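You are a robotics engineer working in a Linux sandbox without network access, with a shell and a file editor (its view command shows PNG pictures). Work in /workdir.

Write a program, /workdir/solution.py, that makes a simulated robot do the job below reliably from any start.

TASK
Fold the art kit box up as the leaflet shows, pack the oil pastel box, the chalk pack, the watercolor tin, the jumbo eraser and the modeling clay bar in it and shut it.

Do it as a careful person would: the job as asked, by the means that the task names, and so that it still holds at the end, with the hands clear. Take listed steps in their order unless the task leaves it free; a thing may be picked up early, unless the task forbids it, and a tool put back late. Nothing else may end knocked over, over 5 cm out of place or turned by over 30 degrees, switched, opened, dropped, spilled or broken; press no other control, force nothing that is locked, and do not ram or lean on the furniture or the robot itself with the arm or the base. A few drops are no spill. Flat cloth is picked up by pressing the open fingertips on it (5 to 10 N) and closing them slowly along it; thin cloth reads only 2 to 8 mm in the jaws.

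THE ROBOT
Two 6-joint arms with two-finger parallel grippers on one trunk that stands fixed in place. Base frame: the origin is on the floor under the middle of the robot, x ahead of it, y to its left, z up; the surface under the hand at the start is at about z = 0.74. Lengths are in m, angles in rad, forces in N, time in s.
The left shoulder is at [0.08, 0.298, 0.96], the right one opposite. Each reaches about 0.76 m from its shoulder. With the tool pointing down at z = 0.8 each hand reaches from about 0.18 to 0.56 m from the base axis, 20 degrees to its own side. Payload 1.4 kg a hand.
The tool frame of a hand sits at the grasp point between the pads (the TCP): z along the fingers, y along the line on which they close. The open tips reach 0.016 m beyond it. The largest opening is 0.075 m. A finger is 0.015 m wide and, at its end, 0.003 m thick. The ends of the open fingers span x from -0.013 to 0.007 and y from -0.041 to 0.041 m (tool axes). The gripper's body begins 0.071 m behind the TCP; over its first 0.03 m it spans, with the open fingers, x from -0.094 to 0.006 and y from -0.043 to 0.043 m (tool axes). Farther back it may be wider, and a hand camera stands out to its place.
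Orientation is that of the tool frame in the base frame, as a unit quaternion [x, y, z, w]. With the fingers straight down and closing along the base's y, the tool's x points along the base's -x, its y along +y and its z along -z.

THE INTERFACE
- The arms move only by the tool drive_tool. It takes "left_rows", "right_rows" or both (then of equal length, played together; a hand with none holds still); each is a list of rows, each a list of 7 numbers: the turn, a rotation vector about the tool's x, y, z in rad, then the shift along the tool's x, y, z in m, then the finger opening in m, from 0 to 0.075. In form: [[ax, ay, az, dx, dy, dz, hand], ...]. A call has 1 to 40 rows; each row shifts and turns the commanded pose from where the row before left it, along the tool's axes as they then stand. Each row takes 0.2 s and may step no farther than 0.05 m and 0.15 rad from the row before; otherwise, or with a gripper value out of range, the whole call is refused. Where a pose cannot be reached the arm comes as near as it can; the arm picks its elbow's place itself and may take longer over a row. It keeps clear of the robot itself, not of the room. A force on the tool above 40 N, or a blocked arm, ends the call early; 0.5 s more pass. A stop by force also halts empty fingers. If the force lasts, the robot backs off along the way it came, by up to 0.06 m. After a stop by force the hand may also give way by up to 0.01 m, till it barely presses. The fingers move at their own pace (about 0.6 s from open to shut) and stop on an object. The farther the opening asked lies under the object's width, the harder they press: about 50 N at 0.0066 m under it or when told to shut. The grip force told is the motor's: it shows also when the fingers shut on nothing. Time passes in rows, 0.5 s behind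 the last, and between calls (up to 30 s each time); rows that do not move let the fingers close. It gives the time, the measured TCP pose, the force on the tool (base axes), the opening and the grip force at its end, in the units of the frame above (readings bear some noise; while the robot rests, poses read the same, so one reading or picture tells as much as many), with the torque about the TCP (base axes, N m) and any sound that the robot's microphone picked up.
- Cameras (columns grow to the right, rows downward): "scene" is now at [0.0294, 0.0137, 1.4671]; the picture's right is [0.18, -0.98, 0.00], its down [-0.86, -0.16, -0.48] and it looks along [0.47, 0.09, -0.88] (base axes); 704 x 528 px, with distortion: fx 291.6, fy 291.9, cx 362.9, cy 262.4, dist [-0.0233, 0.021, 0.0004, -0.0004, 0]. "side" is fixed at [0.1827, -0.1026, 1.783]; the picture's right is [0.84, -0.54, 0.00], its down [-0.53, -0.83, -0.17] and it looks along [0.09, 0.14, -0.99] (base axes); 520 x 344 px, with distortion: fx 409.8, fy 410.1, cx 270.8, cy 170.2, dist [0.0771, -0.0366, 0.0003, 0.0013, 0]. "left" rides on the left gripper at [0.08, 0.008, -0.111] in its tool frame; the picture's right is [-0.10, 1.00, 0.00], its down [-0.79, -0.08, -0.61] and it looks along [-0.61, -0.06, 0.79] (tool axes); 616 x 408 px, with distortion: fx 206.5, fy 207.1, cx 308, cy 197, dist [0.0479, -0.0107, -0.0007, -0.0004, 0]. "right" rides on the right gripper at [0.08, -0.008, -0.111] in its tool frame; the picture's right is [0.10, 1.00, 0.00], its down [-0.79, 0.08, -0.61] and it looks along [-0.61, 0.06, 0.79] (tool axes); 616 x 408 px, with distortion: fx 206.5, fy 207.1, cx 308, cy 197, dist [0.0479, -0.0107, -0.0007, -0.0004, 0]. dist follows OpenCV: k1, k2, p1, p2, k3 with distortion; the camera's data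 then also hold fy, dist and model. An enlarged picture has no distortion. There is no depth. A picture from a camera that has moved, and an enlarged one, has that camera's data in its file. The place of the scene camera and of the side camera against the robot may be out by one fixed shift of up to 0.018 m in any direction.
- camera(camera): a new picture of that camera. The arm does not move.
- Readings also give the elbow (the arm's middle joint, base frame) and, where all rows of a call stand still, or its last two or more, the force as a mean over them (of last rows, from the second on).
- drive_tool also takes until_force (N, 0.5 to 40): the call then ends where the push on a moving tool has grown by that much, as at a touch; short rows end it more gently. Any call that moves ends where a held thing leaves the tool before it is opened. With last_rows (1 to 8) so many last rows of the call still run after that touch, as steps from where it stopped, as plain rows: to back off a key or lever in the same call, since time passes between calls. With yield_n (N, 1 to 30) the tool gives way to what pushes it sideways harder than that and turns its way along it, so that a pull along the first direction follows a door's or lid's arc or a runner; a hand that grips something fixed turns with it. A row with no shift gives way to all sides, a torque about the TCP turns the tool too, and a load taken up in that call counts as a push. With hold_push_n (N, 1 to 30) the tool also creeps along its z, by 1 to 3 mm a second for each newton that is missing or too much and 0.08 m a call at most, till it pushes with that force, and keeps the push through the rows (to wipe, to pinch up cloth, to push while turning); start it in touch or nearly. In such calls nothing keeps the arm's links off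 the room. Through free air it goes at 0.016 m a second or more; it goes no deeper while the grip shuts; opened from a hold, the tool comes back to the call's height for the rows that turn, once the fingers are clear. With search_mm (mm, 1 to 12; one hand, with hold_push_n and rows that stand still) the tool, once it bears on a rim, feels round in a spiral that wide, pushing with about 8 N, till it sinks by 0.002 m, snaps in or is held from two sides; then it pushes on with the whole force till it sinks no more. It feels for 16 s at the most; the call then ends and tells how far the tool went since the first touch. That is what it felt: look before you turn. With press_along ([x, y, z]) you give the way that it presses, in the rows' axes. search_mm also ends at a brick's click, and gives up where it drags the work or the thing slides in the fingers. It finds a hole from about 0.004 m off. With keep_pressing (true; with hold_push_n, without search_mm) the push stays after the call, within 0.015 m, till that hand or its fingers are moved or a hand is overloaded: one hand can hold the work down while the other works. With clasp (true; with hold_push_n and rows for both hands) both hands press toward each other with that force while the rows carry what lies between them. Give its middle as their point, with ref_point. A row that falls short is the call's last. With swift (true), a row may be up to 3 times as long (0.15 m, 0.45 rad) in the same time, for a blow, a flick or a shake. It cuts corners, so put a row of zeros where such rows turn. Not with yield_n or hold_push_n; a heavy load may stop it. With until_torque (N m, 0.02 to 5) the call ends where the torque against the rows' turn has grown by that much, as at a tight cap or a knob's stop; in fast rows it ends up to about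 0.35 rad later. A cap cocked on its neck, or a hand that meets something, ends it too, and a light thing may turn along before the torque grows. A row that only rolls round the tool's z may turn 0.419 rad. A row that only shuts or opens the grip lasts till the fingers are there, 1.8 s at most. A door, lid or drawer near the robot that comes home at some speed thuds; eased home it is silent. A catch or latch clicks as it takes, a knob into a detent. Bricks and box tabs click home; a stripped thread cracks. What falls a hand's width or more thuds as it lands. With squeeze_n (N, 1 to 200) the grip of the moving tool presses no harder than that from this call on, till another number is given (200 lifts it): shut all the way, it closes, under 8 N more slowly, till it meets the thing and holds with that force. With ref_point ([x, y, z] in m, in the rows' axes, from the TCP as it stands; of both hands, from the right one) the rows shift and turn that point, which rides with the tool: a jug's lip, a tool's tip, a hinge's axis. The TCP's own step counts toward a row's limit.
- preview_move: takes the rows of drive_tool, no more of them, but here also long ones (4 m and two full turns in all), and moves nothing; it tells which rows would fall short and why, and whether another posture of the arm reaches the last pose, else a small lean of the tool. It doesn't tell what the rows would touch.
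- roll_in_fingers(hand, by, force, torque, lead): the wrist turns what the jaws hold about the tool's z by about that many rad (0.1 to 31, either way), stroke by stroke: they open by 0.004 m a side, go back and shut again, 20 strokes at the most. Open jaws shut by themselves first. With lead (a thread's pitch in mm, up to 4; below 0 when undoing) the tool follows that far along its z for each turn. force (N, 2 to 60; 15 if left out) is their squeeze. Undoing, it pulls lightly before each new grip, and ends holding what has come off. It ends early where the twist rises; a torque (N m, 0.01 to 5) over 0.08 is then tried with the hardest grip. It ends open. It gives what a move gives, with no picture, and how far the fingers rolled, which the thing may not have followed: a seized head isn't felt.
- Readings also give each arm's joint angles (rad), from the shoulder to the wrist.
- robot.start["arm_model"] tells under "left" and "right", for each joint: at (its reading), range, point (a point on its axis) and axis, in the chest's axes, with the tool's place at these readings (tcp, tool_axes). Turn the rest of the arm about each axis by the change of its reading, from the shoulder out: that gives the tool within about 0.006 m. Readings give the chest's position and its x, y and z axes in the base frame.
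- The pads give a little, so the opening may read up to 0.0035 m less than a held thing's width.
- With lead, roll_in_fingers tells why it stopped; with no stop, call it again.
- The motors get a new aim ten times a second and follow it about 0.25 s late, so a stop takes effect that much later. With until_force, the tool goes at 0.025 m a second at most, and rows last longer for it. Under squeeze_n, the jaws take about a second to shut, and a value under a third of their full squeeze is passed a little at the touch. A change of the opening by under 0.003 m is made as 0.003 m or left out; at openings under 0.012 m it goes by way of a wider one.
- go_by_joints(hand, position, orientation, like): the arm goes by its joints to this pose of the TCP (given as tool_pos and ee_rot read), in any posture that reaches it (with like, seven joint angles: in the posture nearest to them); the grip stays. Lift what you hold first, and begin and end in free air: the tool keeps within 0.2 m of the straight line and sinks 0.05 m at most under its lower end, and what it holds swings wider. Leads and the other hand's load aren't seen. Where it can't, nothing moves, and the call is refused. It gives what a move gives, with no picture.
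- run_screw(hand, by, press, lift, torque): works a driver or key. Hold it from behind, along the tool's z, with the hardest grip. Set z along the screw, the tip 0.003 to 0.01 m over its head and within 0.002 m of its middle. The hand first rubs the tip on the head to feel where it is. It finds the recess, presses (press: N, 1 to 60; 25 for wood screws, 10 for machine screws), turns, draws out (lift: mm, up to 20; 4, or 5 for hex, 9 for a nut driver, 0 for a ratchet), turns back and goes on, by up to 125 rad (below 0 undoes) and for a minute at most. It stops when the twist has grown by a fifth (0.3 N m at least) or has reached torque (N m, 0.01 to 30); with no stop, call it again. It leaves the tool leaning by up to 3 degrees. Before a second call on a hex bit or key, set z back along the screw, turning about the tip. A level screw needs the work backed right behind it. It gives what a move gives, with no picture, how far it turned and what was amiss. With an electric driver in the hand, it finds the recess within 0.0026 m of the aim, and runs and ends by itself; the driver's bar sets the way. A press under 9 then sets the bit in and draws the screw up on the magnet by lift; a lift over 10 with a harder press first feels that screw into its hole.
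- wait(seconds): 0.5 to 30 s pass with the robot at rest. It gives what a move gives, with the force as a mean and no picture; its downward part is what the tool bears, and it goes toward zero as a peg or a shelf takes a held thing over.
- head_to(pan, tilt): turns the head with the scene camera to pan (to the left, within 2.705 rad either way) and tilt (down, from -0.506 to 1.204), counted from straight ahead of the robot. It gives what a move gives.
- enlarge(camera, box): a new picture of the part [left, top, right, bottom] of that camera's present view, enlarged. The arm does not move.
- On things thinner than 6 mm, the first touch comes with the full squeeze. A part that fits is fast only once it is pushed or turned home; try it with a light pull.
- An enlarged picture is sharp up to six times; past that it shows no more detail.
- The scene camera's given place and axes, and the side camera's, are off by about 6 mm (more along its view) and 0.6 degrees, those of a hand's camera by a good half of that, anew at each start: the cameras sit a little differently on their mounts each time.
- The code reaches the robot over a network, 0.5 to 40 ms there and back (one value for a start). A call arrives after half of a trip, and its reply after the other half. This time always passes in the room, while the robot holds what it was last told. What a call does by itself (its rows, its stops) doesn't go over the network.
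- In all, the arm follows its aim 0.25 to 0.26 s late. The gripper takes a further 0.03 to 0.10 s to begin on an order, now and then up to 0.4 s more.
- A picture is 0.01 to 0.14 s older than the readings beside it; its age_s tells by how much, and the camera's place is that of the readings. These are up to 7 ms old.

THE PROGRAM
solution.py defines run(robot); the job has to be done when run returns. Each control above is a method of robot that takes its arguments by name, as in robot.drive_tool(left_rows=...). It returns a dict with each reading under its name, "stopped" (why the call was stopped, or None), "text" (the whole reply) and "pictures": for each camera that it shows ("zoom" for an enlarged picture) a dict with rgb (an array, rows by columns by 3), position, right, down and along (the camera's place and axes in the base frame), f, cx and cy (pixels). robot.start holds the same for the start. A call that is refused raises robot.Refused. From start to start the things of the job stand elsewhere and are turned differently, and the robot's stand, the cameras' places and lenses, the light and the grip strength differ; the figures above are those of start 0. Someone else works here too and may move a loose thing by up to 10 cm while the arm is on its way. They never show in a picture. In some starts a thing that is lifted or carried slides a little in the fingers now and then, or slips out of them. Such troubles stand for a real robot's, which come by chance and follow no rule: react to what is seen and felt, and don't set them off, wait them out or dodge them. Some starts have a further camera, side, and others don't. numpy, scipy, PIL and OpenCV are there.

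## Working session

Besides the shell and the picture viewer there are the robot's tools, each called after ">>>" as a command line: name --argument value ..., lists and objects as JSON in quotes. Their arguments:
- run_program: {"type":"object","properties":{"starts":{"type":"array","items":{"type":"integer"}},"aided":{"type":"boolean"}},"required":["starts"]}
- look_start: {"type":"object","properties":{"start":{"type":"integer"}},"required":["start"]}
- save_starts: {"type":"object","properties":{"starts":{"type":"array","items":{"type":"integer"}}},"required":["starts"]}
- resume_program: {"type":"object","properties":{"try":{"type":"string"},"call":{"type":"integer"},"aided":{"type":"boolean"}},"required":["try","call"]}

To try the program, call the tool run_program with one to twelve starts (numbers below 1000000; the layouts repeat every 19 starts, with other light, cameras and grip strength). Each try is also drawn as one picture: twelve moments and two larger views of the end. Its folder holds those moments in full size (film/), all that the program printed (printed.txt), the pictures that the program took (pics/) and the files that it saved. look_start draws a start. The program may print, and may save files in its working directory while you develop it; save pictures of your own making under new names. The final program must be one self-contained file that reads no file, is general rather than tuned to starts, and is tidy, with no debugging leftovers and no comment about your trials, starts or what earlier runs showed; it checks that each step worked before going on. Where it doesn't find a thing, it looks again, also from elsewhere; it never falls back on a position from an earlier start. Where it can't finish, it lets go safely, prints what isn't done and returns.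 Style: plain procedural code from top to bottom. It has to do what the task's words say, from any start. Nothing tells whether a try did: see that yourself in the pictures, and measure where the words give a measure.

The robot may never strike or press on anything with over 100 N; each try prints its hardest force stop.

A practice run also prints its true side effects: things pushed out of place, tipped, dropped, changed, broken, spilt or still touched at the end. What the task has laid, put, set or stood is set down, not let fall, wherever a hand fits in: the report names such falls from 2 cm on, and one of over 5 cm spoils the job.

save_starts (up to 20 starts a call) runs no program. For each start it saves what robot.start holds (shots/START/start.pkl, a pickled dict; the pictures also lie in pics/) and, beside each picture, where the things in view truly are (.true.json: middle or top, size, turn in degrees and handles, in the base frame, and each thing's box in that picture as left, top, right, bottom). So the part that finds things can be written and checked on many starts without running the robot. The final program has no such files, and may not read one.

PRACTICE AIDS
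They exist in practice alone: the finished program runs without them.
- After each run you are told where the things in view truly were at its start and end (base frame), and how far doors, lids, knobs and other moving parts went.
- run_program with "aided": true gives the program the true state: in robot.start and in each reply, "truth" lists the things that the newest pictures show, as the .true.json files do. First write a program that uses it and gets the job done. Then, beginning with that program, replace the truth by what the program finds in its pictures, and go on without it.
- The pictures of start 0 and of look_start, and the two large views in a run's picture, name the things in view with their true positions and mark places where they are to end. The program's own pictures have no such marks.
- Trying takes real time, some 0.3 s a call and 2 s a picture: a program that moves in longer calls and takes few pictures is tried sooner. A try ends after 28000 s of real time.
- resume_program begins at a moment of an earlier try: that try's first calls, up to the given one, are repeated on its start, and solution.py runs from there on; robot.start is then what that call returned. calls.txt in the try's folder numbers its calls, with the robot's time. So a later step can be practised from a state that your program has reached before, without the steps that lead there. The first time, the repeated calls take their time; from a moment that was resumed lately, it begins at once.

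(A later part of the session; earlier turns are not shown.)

```bash
cd /workdir; for n in 38 39 41 43 44 48 49 53 54 55 56 61; do awk -v n=$n '/^== .*(: 14\}|.top.: 4,|.lid.: 5\})/{p=1; what=$3; s=""} p&&/^plan/{h=substr($3,1,1); s=s" "$2" "$3" x"$7$8$9" z"$10$11$12} p&&/ (feel|push|fold) /{i=index($0,"|"h" "); t=substr($0,i+3); sub(/ w[0-9]+.*/,"",t); if ($2=="fold") sub(/.*e\[/,"e[",t); s=s" | "t} p&&/^look/{r=$0; sub(/ \| err.*/,"",r); split(r,a," "); o=""; for(i=8;i<=11;i++) if (a[i]!~/_/) o=o" "a[i]; print n, what, s, o; p=0}' runs/107_start$n/out.txt; done | sort -k2,2 -s | sed 's/\[\[/[/; s/\]\]/]/' | cut -c1-215
```

```text
38 back  1.21 right x[-0.97,0.21,-0.14], z[0.16,0.07,-0.98] | [1 -370 1] e[1 1 1] F[-0 -0 -5] | [0 -362 1] e[0 -0 1] F[-0 5 -1] | e[-0 6 -1] F[-0 4 -2]  back=0(-0) lid=4(4)
39 back  1.18 right x[-0.97,0.21,-0.14], z[0.16,0.07,-0.98] | [3 -370 1] e[3 0 1] F[-0 -1 -7] | [4 -361 1] e[4 0 1] F[-0 5 -4] | e[4 6 -2] F[-0 4 -3]  back=0(-0) lid=5(5) near=88(90)
41 back  0.93 right x[-0.97,0.21,-0.14], z[0.16,0.07,-0.98] | [-4 -365 -0] e[-4 6 1] F[0 -1 -6] | [-3 -361 1] e[-3 1 2] F[0 5 -3] | e[-3 6 -0] F[0 4 -3]  back=-0(-0) lid=5(5) 
43 back  1.08 right x[-0.97,0.21,-0.14], z[0.16,0.07,-0.98] | [1 -368 2] e[1 3 3] F[0 -0 -7] | [-0 -362 2] e[-0 -0 1] F[-0 5 -1] | e[1 8 1] F[0 4 -3]  back=-0(-0) lid=6(5) 
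44 back  1.05 right x[-0.97,0.21,-0.14], z[0.16,0.07,-0.98] | [-0 -371 1] e[-0 0 3] F[1 -0 -7] | [-1 -362 1] e[-1 -1 1] F[-0 5 -2] | e[0 3 -4] F[-0 4 0]  back=-0(-0) lid=4(4) near=88(91)
44 back  1.04 right x[-0.97,0.21,-0.14], z[0.16,0.07,-0.98] | [-2 -370 1] e[-2 1 1] F[0 -0 -5] | [-2 -362 1] e[-2 -0 1] F[0 5 -2] | e[-1 10 -6] F[-0 3 0]  back=0(-0) lid=5(5)
49 back  1.17 right x[-0.97,0.21,-0.14], z[0.16,0.07,-0.98] | [0 -369 1] e[0 2 2] F[0 -0 -7] | [0 -362 1] e[0 -0 1] F[0 5 -3] | e[1 6 -2] F[-0 4 -2]  back=0(-0) lid=4(4) 
53 back  1.08 right x[-0.97,0.21,-0.14], z[0.16,0.07,-0.98] | [1 -370 2] e[1 1 1] F[-0 0 -6] | [1 -362 1] e[1 -0 1] F[-0 5 -2] | e[1 5 -1] F[-0 4 -2]  back=0(-0) lid=4(4)
54 back  1.15 right x[-0.97,0.21,-0.14], z[0.16,0.07,-0.98] | [-2 -368 -1] e[-2 2 1] F[-0 -0 -5] | [-2 -363 -1] e[-2 -1 1] F[-0 5 -0] | e[-2 6 1] F[0 4 -3]  back=-0(-0) lid=5(5) 
55 back  1.15 right x[-0.97,0.21,-0.14], z[0.16,0.07,-0.98] | [0 -367 1] e[0 3 1] F[-0 -0 -5] | [0 -362 0] e[0 0 1] F[-0 5 -2] | e[0 5 -4] F[-0 4 -2]  back=-1(-0) lid=5(4)
55 back  1.15 right x[-0.97,0.21,-0.14], z[0.16,0.07,-0.98] | [-0 -369 0] e[-0 2 0] F[-0 -0 -5] | [1 -361 1] e[1 0 1] F[-0 5 -3] | e[0 11 -6] F[-1 4 0]  back=-1(-0) lid=7(6) 
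56 back  1.03 right x[-0.97,0.21,-0.14], z[0.16,0.07,-0.98] | [-2 -371 3] e[-2 -0 2] F[0 -0 -6] | [-2 -364 3] e[-2 -2 1] F[-0 5 -1] | e[-2 4 -1] F[0 4 -2]  back=-0(-0) lid=6(5)
61 back  0.97 right x[-0.97,0.21,-0.14], z[0.16,0.07,-0.98] | [1 -371 -1] e[1 -0 1] F[0 -0 -6] | [1 -363 -1] e[1 -2 1] F[0 5 -2] | e[2 6 -2] F[-1 4 0]  back=-0(-0) lid=5(4) 
61 back  0.97 right x[-0.97,0.21,-0.14], z[0.16,0.07,-0.98] | [0 -373 -1] e[0 -3 1] F[0 0 -5] | [1 -362 -1] e[1 -0 1] F[-0 5 -2] | e[1 10 -6] F[-1 3 2]  back=-0(-0) lid=5(4)  
38 far  1.64 right x[-0.2,-0.94,-0.26], z[-0.05,0.27,-0.96] | [170 1 0] e[-3 1 0] F[0 -0 -5] | [162 1 1] e[-1 1 1] F[-10 -1 -1] | e[4 1 -3] F[-12 -1 -1]  far=16(16)   
39 far  4.69 right x[0.21,0.97,0.14], z[-0.07,0.16,-0.98] | [171 31 -1] e[-2 1 -1] F[-0 -0 -4] | [166 30 -0] e[3 -0 2] F[-10 -0 -1] | e[2 -1 1] F[-11 0 -3]  far=20(20)   
41 far  2.25 right x[-0.2,-0.94,-0.26], z[-0.05,0.27,-0.96]     
41 far  2.55 right x[-0.2,-0.94,-0.26], z[-0.05,0.27,-0.96] | [169 -32 0] e[-4 -2 0] F[1 1 -6] | [126 -32 2] e[-38 -2 3] F[-5 -0 -4] | e[-102 -21 -26] F[-0 1 0]  far=0(0)   
41 far  3.01 right x[-0.2,-0.94,-0.26], z[-0.05,0.27,-0.96]     
41 far  4.89 right x[-0.21,0.97,-0.14], z[-0.07,-0.16,-0.98] | [165 -59 -0] e[-8 1 -0] F[1 0 -5] | [133 -57 2] e[-31 3 4] F[-6 -0 -4] | e[-97 -11 -22] F[-0 -0 2]  far=0(0)   
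41 far  2.68 right x[-0.2,-0.94,-0.26], z[-0.05,0.27,-0.96] | [169 1 -2] e[-4 1 -2] F[0 -0 -4] | [133 11 2] e[0 0 0] F[0 0 0]     
41 far  3.17 right x[-0.2,-0.94,-0.26], z[-0.05,0.27,-0.96] | [171 1 -1] e[-2 1 -0] F[1 0 -5] | [165 5 0] e[1 5 2] F[-9 -1 -3] | e[3 5 1] F[-11 -1 -3]  far=17(16)   
43 far  2.83 left x[0.2,0.94,-0.26], z[0.05,-0.27,-0.96] | [-175 30 2] e[-2 -0 2] F[0 0 -4] | [-164 33 1] e[-1 3 -0] F[9 -0 -2] | e[-8 3 -9] F[11 1 -0]  near=14(13)   
43 far  2.37 right x[-0.21,-0.97,-0.14], z[-0.07,0.16,-0.98] | [171 3 -2] e[-2 3 -2] F[-0 -0 -5] | [165 4 -1] e[1 4 2] F[-10 -0 -2] | e[7 4 -3] F[-11 -0 -2]  far=16(16)   
44 far  2.71 right x[-0.21,0.97,-0.14], z[-0.07,-0.16,-0.98] | [170 60 -3] e[-3 0 -3] F[0 -0 -4] | [166 62 -3] e[2 2 2] F[-10 -0 -2] | e[5 2 0] F[-12 -1 -2]  far=20(19)   
48 far  1.69 right x[-0.21,-0.97,-0.14], z[-0.07,0.16,-0.98] | [169 1 -1] e[-4 1 -1] F[0 0 -5] | [166 2 -0] e[2 2 2] F[-10 0 -3] | e[1 2 3] F[-11 0 -3]  far=22(22)   
49 far  3.4 right x[-0.21,0.97,-0.14], z[-0.07,-0.16,-0.98] | [172 31 -2] e[-1 1 -2] F[-0 -0 -4] | [167 34 -1] e[3 4 2] F[-10 -1 -1] | e[7 1 -3] F[-12 -0 -2]  far=16(16)   
53 far  3.49 left x[0.2,0.94,-0.26], z[0.05,-0.27,-0.96] | [-175 29 4] e[-2 -1 4] F[0 -0 -5] | [-164 34 2] e[-0 4 -1] F[9 -0 -1] | e[-0 4 -1] F[10 -0 -2]  near=21(21)   
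53 far  5.25 right x[-0.2,-0.94,-0.26], z[-0.05,0.27,-0.96]     
53 far  5.72 right x[-0.2,-0.94,-0.26], z[-0.05,0.27,-0.96] | [173 59 1] e[-0 -1 1] F[-1 -0 -4] | [165 59 2] e[1 -1 2] F[-10 0 -1] | e[4 -1 0] F[-12 0 -2]  far=19(18)   
54 far  1.17 right x[-0.21,-0.97,-0.14], z[-0.07,0.16,-0.98] | [169 -2 -4] e[-4 -2 -4] F[-0 -0 -4] | [164 -1 -3] e[0 -1 2] F[-9 -0 -2] | e[6 -2 -3] F[-12 -0 -1]  far=15(16)   
55 far  2.28 left x[0.2,0.94,-0.26], z[0.05,-0.27,-0.96] | [-175 -0 1] e[-2 -0 1] F[-0 0 -5] | [-163 2 -1] e[1 2 -0] F[9 0 -1] | e[-4 2 -6] F[11 1 -1]  near=17(17)   
55 far  3.07 right x[-0.21,-0.97,-0.14], z[-0.07,0.16,-0.98] | [173 30 -1] e[-0 0 -1] F[-0 0 -5] | [166 31 -0] e[2 1 2] F[-10 -0 -2] | e[5 1 -1] F[-11 -0 -2]  far=19(18)   
56 far  3.23 left x[-0.21,-0.97,0.14], z[0.07,-0.16,-0.98] | [-172 -1 3] e[1 -1 3] F[0 -0 -5] | [-167 3 1] e[-3 3 -1] F[10 -0 -2] | e[-5 2 -4] F[11 -0 -3]  near=18(18)   
56 far  2.54 right x[-0.2,-0.94,-0.26], z[-0.05,0.27,-0.96]     
56 far  3.44 right x[-0.21,-0.97,-0.14], z[-0.07,0.16,-0.98]     
56 far  4.1 right x[-0.21,-0.97,-0.14], z[-0.07,0.16,-0.98] | [172 -6 2] e[-0 -6 2] F[0 1 -6] | [166 -3 3] e[2 -3 2] F[-10 0 -2] | e[4 -4 0] F[-12 0 -2]  far=19(19)   
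61 far  2.29 right x[0.21,0.97,0.14], z[-0.07,0.16,-0.98] | [170 -1 -4] e[-2 -1 -4] F[-0 -0 -3] | [166 1 -4] e[3 1 1] F[-10 -0 -1] | e[8 0 -2] F[-12 -1 -1]  far=19(18)   
38 inner  0.87 left x[-0.97,-0.21,-0.14], z[0.16,-0.07,-0.98] | [-1 212 1] e[-1 2 -1] F[-0 0 -4] | [-3 201 0] e[-3 -0 0] F[0 -9 -3] | e[-4 -51 -2] F[1 -1 -0]  front=0(-0) top=1(5) inner=3(-2)
38 inner  1.81 left x[-0.97,-0.21,-0.14], z[0.16,-0.07,-0.98] | [-3 209 1] e[-3 -1 -0] F[-0 0 -4] | [-3 200 0] e[-3 -1 0] F[1 -9 -3] | e[-2 -22 -6] F[-0 -5 0]  front=3(3) top=22(24) inner=3(1)
39 inner  0.72 left x[-0.97,-0.21,-0.14], z[0.16,-0.07,-0.98] | [-1 210 -1] e[-1 -0 -3] F[-0 0 -4] | [-0 201 -2] e[-0 -0 1] F[0 -9 -3] | e[3 -58 -1] F[-0 -1 0]  front=1(1) top=-0(2) inner=1(-2) near=94(88)
39 inner  1.2 left x[-0.97,-0.21,-0.14], z[0.16,-0.07,-0.98] | [-0 209 -1] e[-0 -1 -1] F[0 -0 -5] | [-2 201 -2] e[-2 -0 0] F[1 -9 -4] | e[1 -26 -3] F[-0 -5 -2]  front=6(6) top=32(25) inner=-6(1) near=94(88)
41 inner  0.85 left x[-0.97,-0.21,-0.14], z[0.16,-0.07,-0.98] | [-2 208 0] e[-2 -2 0] F[1 -0 -5] | [-2 201 0] e[-2 -1 1] F[1 -9 -3] | e[-3 -53 1] F[0 -2 -1]  front=0(0) top=-0(3) inner=2(-2) 
41 inner  1.54 left x[-0.94,-0.2,-0.26], z[0.27,-0.05,-0.96] | [-2 208 2] e[-2 -2 1] F[1 -0 -6] | [-3 200 2] e[-3 -1 1] F[0 -9 -2] | e[-2 -26 -2] F[-0 -5 -2]  front=4(3) top=22(26) inner=3(1) 
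43 inner  0.77 left x[-0.97,-0.21,-0.14], z[0.16,-0.07,-0.98] | [-3 209 -2] e[-3 -1 -3] F[-0 0 -3] | [-5 201 -2] e[-5 0 1] F[1 -9 -2] | e[-4 -24 -5] F[-0 -6 -0]  front=5(4) top=23(28) inner=4(1) 
44 inner  0.63 left x[-0.97,-0.21,-0.14], z[0.16,-0.07,-0.98] | [-0 210 -2] e[-0 -0 -3] F[-0 -0 -4] | [-0 201 -2] e[-0 -0 0] F[0 -9 -2] | e[4 -53 1] F[-0 -1 0]  front=0(0) top=-0(3) inner=2(-2)
44 inner  1.01 left x[-0.97,-0.21,-0.14], z[0.16,-0.07,-0.98] | [-1 213 -2] e[-1 3 -2] F[0 -0 -6] | [-0 201 -2] e[-0 -0 1] F[1 -9 -4] | e[1 -25 -7] F[-0 -5 -1]  front=4(2) top=24(30) inner=5(1)
48 inner  0.72 left x[-0.97,-0.21,-0.14], z[0.16,-0.07,-0.98] | [-2 211 -1] e[-2 0 -2] F[0 -0 -4] | [-2 202 -1] e[-2 1 1] F[0 -9 -2] | e[4 -60 1] F[-0 -1 -1]  front=0(1) top=-1(-1) inner=1(-1)
48 inner  1.47 left x[-0.97,-0.21,-0.14], z[0.16,-0.07,-0.98] | [-28 212 -0] e[-3 1 0] F[0 -0 -4] | [-28 202 -1] e[-3 1 -0] F[0 -9 -2] | e[2 -59 4] F[-1 -1 0]  front=2(2) top=-1(2) inner=1(-2)
48 inner  1.51 left x[-0.97,-0.21,-0.14], z[0.16,-0.07,-0.98] | [-4 210 -1] e[-4 -0 -1] F[0 -0 -4] | [-3 201 -2] e[-3 -0 0] F[0 -9 -2] | e[1 -28 3] F[-0 -6 -3]  front=21(20) top=1(5) inner=3(1)
49 inner  0.72 left x[-0.97,-0.21,-0.14], z[0.16,-0.07,-0.98] | [-3 210 -3] e[-3 -1 -4] F[-0 0 -3] | [-5 200 -3] e[-5 -1 0] F[1 -9 -2] | e[-8 -55 -6] F[-0 -0 3]  front=1(0) top=-1(3) inner=1(-2) near=92(84)
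49 inner  1.15 left x[-0.97,-0.21,-0.14], z[0.16,-0.07,-0.98] | [-4 207 -3] e[-4 -3 -2] F[-0 0 -3] | [-4 200 -3] e[-4 -2 1] F[1 -9 -2] | e[-3 -27 -6] F[-0 -5 0]  front=3(2) top=23(29) inner=4(1) near=92(84)
53 inner  0.8 left x[-0.97,-0.21,-0.14], z[0.16,-0.07,-0.98] | [-1 210 2] e[-1 -1 -0] F[-0 0 -4] | [-2 203 1] e[-2 2 0] F[0 -10 -3] | e[1 -58 -1] F[-0 -1 1]  front=0(0) top=8(7) inner=-0(-0) 
53 inner  0.8 left x[-0.97,-0.21,-0.14], z[0.16,-0.07,-0.98] | [-2 211 2] e[-2 1 -0] F[0 -0 -5] | [-1 201 2] e[-1 0 1] F[0 -9 -2] | e[-0 -31 -8] F[-0 -4 1]  front=5(5) top=35(29) inner=-3(3) 
54 inner  0.83 left x[-0.97,-0.21,-0.14], z[0.16,-0.07,-0.98] | [-2 210 1] e[-2 -0 -2] F[-0 0 -3] | [-5 201 -0] e[-5 0 0] F[1 -9 -2] | e[-4 -25 -3] F[0 -5 -1]  front=4(3) top=23(27) inner=4(1)
55 inner  0.69 left x[-0.97,-0.21,-0.14], z[0.16,-0.07,-0.98] | [-2 209 -2] e[-2 -2 -3] F[-0 0 -3] | [-3 199 -3] e[-3 -2 0] F[0 -9 -2] | e[2 -59 5] F[-0 -1 1]  front=1(0) top=-0(4) inner=2(-2)
55 inner  1.06 left x[-0.97,-0.21,-0.14], z[0.16,-0.07,-0.98] | [-1 208 -3] e[-1 -2 -2] F[-0 1 -3] | [-3 199 -4] e[-3 -2 0] F[0 -8 -1] | e[-2 -31 -7] F[-0 -4 1]  front=4(2) top=24(30) inner=5(1)
56 inner  0.84 left x[-0.97,-0.21,-0.14], z[0.16,-0.07,-0.98] | [1 210 1] e[1 -1 -0] F[-0 0 -5] | [-0 200 1] e[-0 -2 1] F[0 -9 -3] | e[-3 -54 -1] F[0 -1 -1]  front=1(0) top=-0(3) inner=2(-2) 
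56 inner  1.28 left x[-0.94,-0.2,-0.26], z[0.27,-0.05,-0.96] | [0 210 2] e[0 -1 1] F[-0 0 -5] | [-1 200 2] e[-1 -1 0] F[0 -9 -2] | e[-0 -24 -6] F[-1 -5 -1]  front=3(1) top=22(27) inner=3(1) 
61 inner  0.72 left x[-0.97,-0.21,-0.14], z[0.16,-0.07,-0.98] | [-4 208 -4] e[-4 -3 -4] F[-0 1 -2] | [-4 202 -5] e[-4 1 0] F[0 -9 -2] | e[1 -56 1] F[-0 -1 0]  front=0(0) top=1(4) inner=2(-2) near=93(85)
61 inner  1.18 left x[-0.94,-0.2,-0.26], z[0.27,-0.05,-0.96] | [-2 209 -3] e[-2 -2 -1] F[-0 0 -4] | [-4 202 -4] e[-4 1 -0] F[1 -9 -2] | e[-1 -31 -6] F[-1 -5 -1]  front=6(4) top=24(30) inner=6(1) near=93(85)
38 near  2.16 left x[-0.21,-0.97,0.14], z[0.07,-0.16,-0.98] | [-172 30 3] e[0 -0 3] F[-0 -0 -5] | [-168 31 2] e[-4 1 -1] F[10 0 -3] | e[-10 1 -7] F[11 2 -1]  near=15(16)   
39 near  3.38 left x[0.2,0.94,-0.26], z[0.05,-0.27,-0.96] | [-175 29 3] e[-2 -1 3] F[0 0 -5] | [-161 32 1] e[3 2 -1] F[9 -0 -3] | e[79 8 -1] F[1 -0 -1]  near=6(6)   
41 near  3.49 left x[0.2,0.94,-0.26], z[0.05,-0.27,-0.96] | [-175 -0 0] e[-2 -0 0] F[0 -0 -4] | [-164 4 -1] e[-0 4 -1] F[9 -1 -2] | e[-10 6 -12] F[11 1 1]  near=12(12)   
44 near  2.69 left x[0.2,0.94,-0.26], z[0.05,-0.27,-0.96] | [-175 29 2] e[-3 -1 2] F[0 0 -4] | [-163 33 0] e[0 3 -0] F[9 -0 -2] | e[78 7 1] F[0 0 0]  near=0(0)   
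44 near  3.79 left x[0.2,0.94,-0.26], z[0.05,-0.27,-0.96] | [-175 30 1] e[-2 0 1] F[0 0 -4] | [-163 34 -0] e[0 4 -0] F[10 -0 -3] | e[78 12 -6] F[0 1 3]  near=0(0)   
44 near  4.65 left x[0.2,0.94,-0.26], z[0.05,-0.27,-0.96] | [-174 31 1] e[-2 1 0] F[0 0 -4] | [-163 35 -0] e[1 5 -0] F[9 0 -1] | e[77 8 -3] F[0 1 2]  near=1(1)   
44 near  6.14 left x[0.2,0.94,-0.26], z[0.05,-0.27,-0.96] | [-175 30 1] e[-3 0 0] F[0 1 -3] | [-163 33 0] e[1 3 -0] F[9 0 -2] | e[-7 4 -11] F[11 1 -1]  near=10(10)   
48 near  5.59 left x[-0.21,-0.97,0.14], z[0.07,-0.16,-0.98] | [-176 58 1] e[-3 -2 1] F[0 1 -3] | [-165 64 -0] e[-2 4 -0] F[10 -1 -2] | e[77 6 12] F[3 -2 -4]  near=12(13)  
49 near  3.53 left x[0.2,0.94,-0.26], z[0.05,-0.27,-0.96] | [-175 28 3] e[-2 -2 3] F[0 -0 -6] | [-163 33 0] e[0 3 -2] F[9 -0 -2] | e[-4 4 -7] F[11 0 -1]  near=15(16)   
54 near  3.77 left x[0.2,0.94,-0.26], z[0.05,-0.27,-0.96] | [-175 -30 5] e[-2 -0 5] F[-0 -0 -6] | [-166 -27 3] e[-2 3 -1] F[9 0 -0] | e[-4 4 -4] F[11 0 -2]  near=19(19)   
61 near  2.98 left x[0.2,0.94,-0.26], z[0.05,-0.27,-0.96] | [-174 -2 1] e[-2 -2 1] F[0 -0 -5] | [-162 2 -2] e[1 2 -1] F[9 -1 -3] | e[-6 2 -11] F[11 1 -0]  near=13(13)   
```

```bash
cd /workdir; awk '/^look 1[5-9]|^look 2/{p=1} p' runs/107_start48/out.txt | sed 's/ |box[^|]*[0-9] \([a-z]\)/ \1/' | cut -c1-200 | sed -n 18,75p; echo; for n in 38 43 54; do awk '/^== .*.top.: 54/{p=1} p{print} /^look/{p=0}' runs/107_start$n/out.txt | cut -c1-200; done
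```

```text
113 fold |l [-72 30 16] e[3 0 -2] F[4 -1 -16] w35 |r [19 1 7] e[-1 1 4] F[-3 1 -15] w0 near_back=-77
115 off |l [-135 33 44] e[-2 3 -2] F[0 1 1] w40 |r [15 4 12] e[-5 4 -1] F[0 -1 -1] w0 near_back=-42
look 6 @119 m0.98 0.404 -0.219 9 near=94(94) near_front=-42(-42) near_back=-42(-42) | err [-0 1] 0.5
== 342.0 far front {'far front': 83} 1s
plan 2.2 left [126 135 65] [[-0.0, 0.82, -0.57], [0.14, -0.57, -0.81]] [  0. -10.   3.] [[-0.77, 0.64, 0.0], [-0.0, -0.0, -1.0]]
122 push |l [102 140 15] e[2 3 -3] F[-0 -0 0] w59 |r [-3 -10 2] e[-3 0 -0] F[0 0 -11] w0 far_front=-16
123 fold |l [104 57 34] e[2 0 4] F[0 -1 -1] w17 |r [-3 -10 2] e[-3 0 -0] F[0 0 -11] w0 far_front=163
125 off |l [108 115 75] e[-4 1 -3] F[0 -1 0] w72 |r [-1 -9 10] e[-1 1 -3] F[0 -0 1] w0 far_front=85
look 7 @129 m0.97 0.404 -0.219 9 far_front=88(85) | err [-0 1] 0.5
== 368.7 near back {'near back': 83} 1s
plan 1.33 right [-126 -132 65] [[0.0, 0.97, 0.26], [0.14, 0.26, -0.96]] [ 0. 10.  3.] [[0.56, 0.7, -0.44], [-0.0, -0.53, -0.85]]
132 push |l [-5 9 3] e[-5 -1 -1] F[0 0 -11] w0 |r [-101 -133 18] e[-1 1 -0] F[0 -0 1] w60 near_back=-22
133 fold |l [-6 9 2] e[-6 -1 -1] F[-0 1 -10] w0 |r [-105 -53 32] e[0 1 2] F[0 0 -1] w17 near_back=161
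135 off |l [-5 8 12] e[-5 -2 -1] F[0 -0 -0] w0 |r [-109 -112 81] e[3 0 3] F[-0 -1 2] w72 near_back=84
look 8 @139 m0.96 0.404 -0.220 9 near=93(86) near_back=81(84) | err [-0 0] 0.5
== 396.3 near front {'near front': 83} 1s
plan 1.07 left [-126 135 65] [[-0.0, 0.82, -0.57], [0.0, -0.57, -0.82]] [  0. -10.   3.] [[-0.94, -0.34, 0.0], [-0.0, -0.0, -1.0]]
142 push |l [-102 139 16] e[-2 3 -2] F[-0 1 2] w60 |r [-3 -9 2] e[-3 1 -0] F[-0 0 -11] w0 |box [1 -8 1] -353 0 
143 fold |l [-118 69 28] e[-15 12 -2] F[2 -3 -3] w22 |r [-1 -11 2] e[-1 -1 -0] F[-0 1 -11] w0 near_front=-140
145 off |l [-114 114 77] e[-2 -1 -1] F[1 -1 -1] w72 |r [-2 -12 14] e[-2 -2 2] F[0 0 -2] w0 near_front=-74
look 9 @149 m0.96 0.406 -0.221 9 near_front=2(-74) | err [-0 1] 0.2
== 420.2 near front {'near front': 83} 1s
plan 1.07 left [-126 135 65] [[-0.0, 0.82, -0.57], [0.0, -0.57, -0.82]] [  0. -10.   3.] [[-0.77, -0.64, -0.02], [-0.07, 0.12, -0.99]]
152 push |l [-100 137 16] e[-0 1 -2] F[-0 0 1] w60 |r [-1 -8 2] e[-1 2 -0] F[-0 0 -12] w0 |box [1 -8 1] -352 0 
153 fold |l [-120 67 31] e[-17 10 1] F[2 -3 -3] w24 |r [-0 -9 2] e[-0 1 -1] F[-0 0 -12] w0 near_front=-140
155 off |l [-115 113 80] e[-3 -2 2] F[0 0 0] w70 |r [-2 -10 12] e[-2 0 -1] F[0 0 -0] w0 near_front=-78
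look 10 @159 m0.95 0.407 -0.223 10 near_front=-1(-78) | err [-0 0] 0.4
== 444.5 near front {'near front': 83} 1s
plan 1.35 left [-126 135 65] [[0.0, 0.82, -0.57], [0.0, -0.57, -0.82]] [  0. -10.   3.] [[-0.93, -0.35, 0.09], [-0.12, 0.07, -0.99]]
162 push |l [-98 138 19] e[2 2 1] F[-0 -1 -1] w60 |r [-3 -8 2] e[-3 2 0] F[0 0 -12] w0 |box [1 -7 1] -352 0 
163 fold |l [-120 66 31] e[-17 10 1] F[2 -3 -2] w25 |r [-3 -9 2] e[-3 1 0] F[0 0 -11] w0 near_front=-140
165 off |l [-113 118 77] e[-1 3 -1] F[0 -1 -1] w70 |r [-2 -9 14] e[-2 1 2] F[0 0 -2] w0 near_front=-80
look 11 @169 m0.96 0.408 -0.224 10 near_front=99(-80) | err [-0 0] 0.5
== 468.8 far back move 0.380 -0.220 -4 2s
171 leave |r [78 -19 72] e[0 1 -2] F[0 0 0] w30 |box [-24 2 1] -4 0 
look 12 @175 m0.96 0.382 -0.219 -3 near_front=99(-80) | err [-0 1] 0.2
== 491.4 far back {'far back': 83} 1s
plan 1.28 right [126 -132 65] [[0.0, 0.97, 0.26], [-0.14, 0.26, -0.96]] [ 0. 10.  3.] [[-0.22, 0.75, -0.63], [-0.0, -0.64, -0.77]]
178 push |l [-5 9 4] e[-5 -1 0] F[1 0 -11] w0 |r [102 -139 16] e[2 -5 -2] F[-1 1 0] w60 far_back=-18
179 fold |l [-5 9 4] e[-5 -1 0] F[1 0 -11] w0 |r [105 -57 28] e[1 -3 -2] F[-0 1 -0] w17 far_back=157
181 off |l [-6 12 7] e[-6 2 -6] F[0 1 1] w0 |r [112 -113 75] e[0 -1 -3] F[0 0 -1] w72 far_back=82
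look 13 @185 m0.96 0.382 -0.219 -3 far_back=82(82) near_front=99(-80) | err [-0 1] 0.2
== 520.1 inner {'front': 10, 'top': 4, 'inner': 3} 1s
plan 0.72 left [7 174 16] [[-0.97, -0.21, -0.14], [0.16, -0.07, -0.98]] [0. 5. 3.] [[-0.76, 0.63, 0.13], [-0.07, 0.12, -0.99]]
189 feel |l [-2 211 -1] e[-2 0 -2] F[0 -0 -4] w75 |r [-0 6 3] e[-0 1 1] F[-0 0 -18] w0 |box [2 -7 1] -4 0 
190 push |l [-2 202 -1] e[-2 1 1] F[0 -9 -2] w75 |r [-1 6 3] e[-1 1 1] F[0 5 -17] w0 |box [2 -7 1] -4 0 
191 fold |l [4 111 76] e[4 -60 1] F[-0 -1 -1] w75 |r [-1 6 3] e[-1 1 1] F[0 5 -17] w0 |box [2 -7 1] -4 0 
193 off |l [-6 201 41] e[-6 -2 1] F[1 1 1] w75 |r [-3 5 10] e[-3 -0 -2] F[0 -0 2] w0 |box [2 -7 1] -4 0 
look 14 @197 m0.95 0.382 -0.219 -3 front=0(1) top=-1(-1) inner=1(-1) near_front=99(-80) | err [-0 1] 0.2
== 546.3 inner {'front': 10, 'top': 4, 'inner': 3} 1s
plan 1.47 left [-18 174 16] [[-0.97, -0.21, -0.14], [0.16, -0.07, -0.98]] [-30.   5.   3.] [[-1.0, 0.0, 0.0], [0.0, 0.41, -0.91]]
201 feel |l [-28 212 -0] e[-3 1 0] F[0 -0 -4] w74 |r [-32 4 4] e[-2 -1 1] F[-0 1 -18] w0 |box [2 -7 1] -4 0 
202 push |l [-28 202 -1] e[-3 1 -0] F[0 -9 -2] w75 |r [-32 3 3] e[-2 -2 1] F[0 5 -17] w0 |box [2 -7 1] -4 0 
203 fold |l [-23 112 80] e[2 -59 4] F[-1 -1 0] w74 |r [-32 3 3] e[-2 -2 1] F[0 5 -17] w0 inner=-2
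205 off |l [-28 201 42] e[-3 -2 1] F[1 0 -1] w74 |r [-31 4 12] e[-1 -1 -0] F[0 0 0] w0 |box [2 -7 1] -4 0 
look 15 @209 m0.95 0.382 -0.219 -3 front=2(2) top=-1(2) inner=1(-2) near_front=99(-80) | err [-0 1] 0.2
== 570.3 inner {'front': 10, 'top': 4, 'inner': 3} 2s
plan 1.51 left [7 174 16] [[-0.97, -0.21, -0.14], [0.16, -0.07, -0.98]] [0. 5. 3.] [[-0.84, -0.41, -0.35], [0.0, 0.64, -0.77]]

== 476.2 inner {'front': 10, 'top': 54, 'inner': 3} 1s
plan 1.05 left [-0 175 37] [[-0.99, -0.0, -0.14], [0.14, -0.1, -0.98]] [  0. -25.   3.] [[-0.03, -0.81, -0.58], [-0.32, 0.56, -0.77]]
193 push |l [-3 191 18] e[-3 -2 -2] F[0 -2 -1] w60 |r [-2 -24 7] e[-2 1 4] F[0 2 -16] w0 |box [-7 1 1] -3 0 front=2 top=27
195 fold |l [-1 142 7] e[-1 -2 3] F[0 1 -10] w2 |r [-2 -24 7] e[-2 1 4] F[0 2 -16] w0 |box [-7 1 1] -3 0 far=86 top=101 inner=8
197 off |l [2 136 89] e[2 2 -0] F[-0 -0 -1] w56 |r [-1 -24 11] e[-1 1 -2] F[0 -0 0] w0 |box [-7 1 1] -3 0 near=86 front=9 top=54 inner=1
look 14 @201 m0.99 0.415 -0.099 -4 front=10(9) top=53(54) inner=1(1) near_front=88(83) | err [-1 1] -0.3
== 463.2 inner {'front': 10, 'top': 54, 'inner': 3} 1s
plan 1.34 left [-1 173 41] [[-0.96, -0.0, -0.28], [0.27, -0.1, -0.96]] [  0. -25.   3.] [[-0.94, 0.34, 0.05], [0.0, 0.14, -0.99]]
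178 push |l [-3 189 23] e[-3 -2 -1] F[1 -3 -1] w60 |r [-1 -24 2] e[-1 1 0] F[0 2 -15] w0 |box [7 2 1] -5 0 front=2 top=32
180 fold |l [-0 143 3] e[-0 -1 0] F[-0 0 -11] w2 |r [-1 -24 2] e[-1 1 0] F[0 2 -14] w0 |box [7 2 1] -4 0 top=101 inner=8
182 off |l [0 135 86] e[0 1 -2] F[-0 0 1] w55 |r [-3 -26 8] e[-3 -1 -5] F[0 -0 1] w0 |box [7 2 1] -4 0 front=9 top=54 inner=1
look 12 @186 m0.99 0.419 -0.142 -5 front=10(9) top=53(54) inner=1(1) | err [-0 1] -0.6
== 461.8 inner {'front': 10, 'top': 54, 'inner': 3} 1s
plan 0.97 left [-0 174 41] [[-0.99, -0.0, -0.14], [0.14, -0.1, -0.98]] [  0. -25.   3.] [[-0.31, -0.87, -0.38], [-0.26, 0.46, -0.85]]
175 push |l [-3 191 21] e[-3 -1 -3] F[0 -2 0] w60 |r [-3 -24 3] e[-3 1 2] F[-0 1 -15] w0 |box [-10 1 1] -6 0 
177 fold |l [-0 142 5] e[-0 -3 1] F[-1 1 -9] w2 |r [-2 -24 3] e[-2 1 2] F[-0 1 -16] w0 |box [-10 1 1] -6 0 far=85 front=0 top=102 inner=9
179 off |l [1 135 85] e[1 2 -5] F[-0 0 1] w55 |r [-3 -24 10] e[-3 1 -1] F[0 -0 0] w0 |box [-10 1 1] -6 0 near=87 front=9 top=54 inner=1
look 11 @183 m0.98 0.398 -0.102 -7 front=10(9) top=53(54) inner=1(1) near_front=89(84) | err [0 1] 0.1
```

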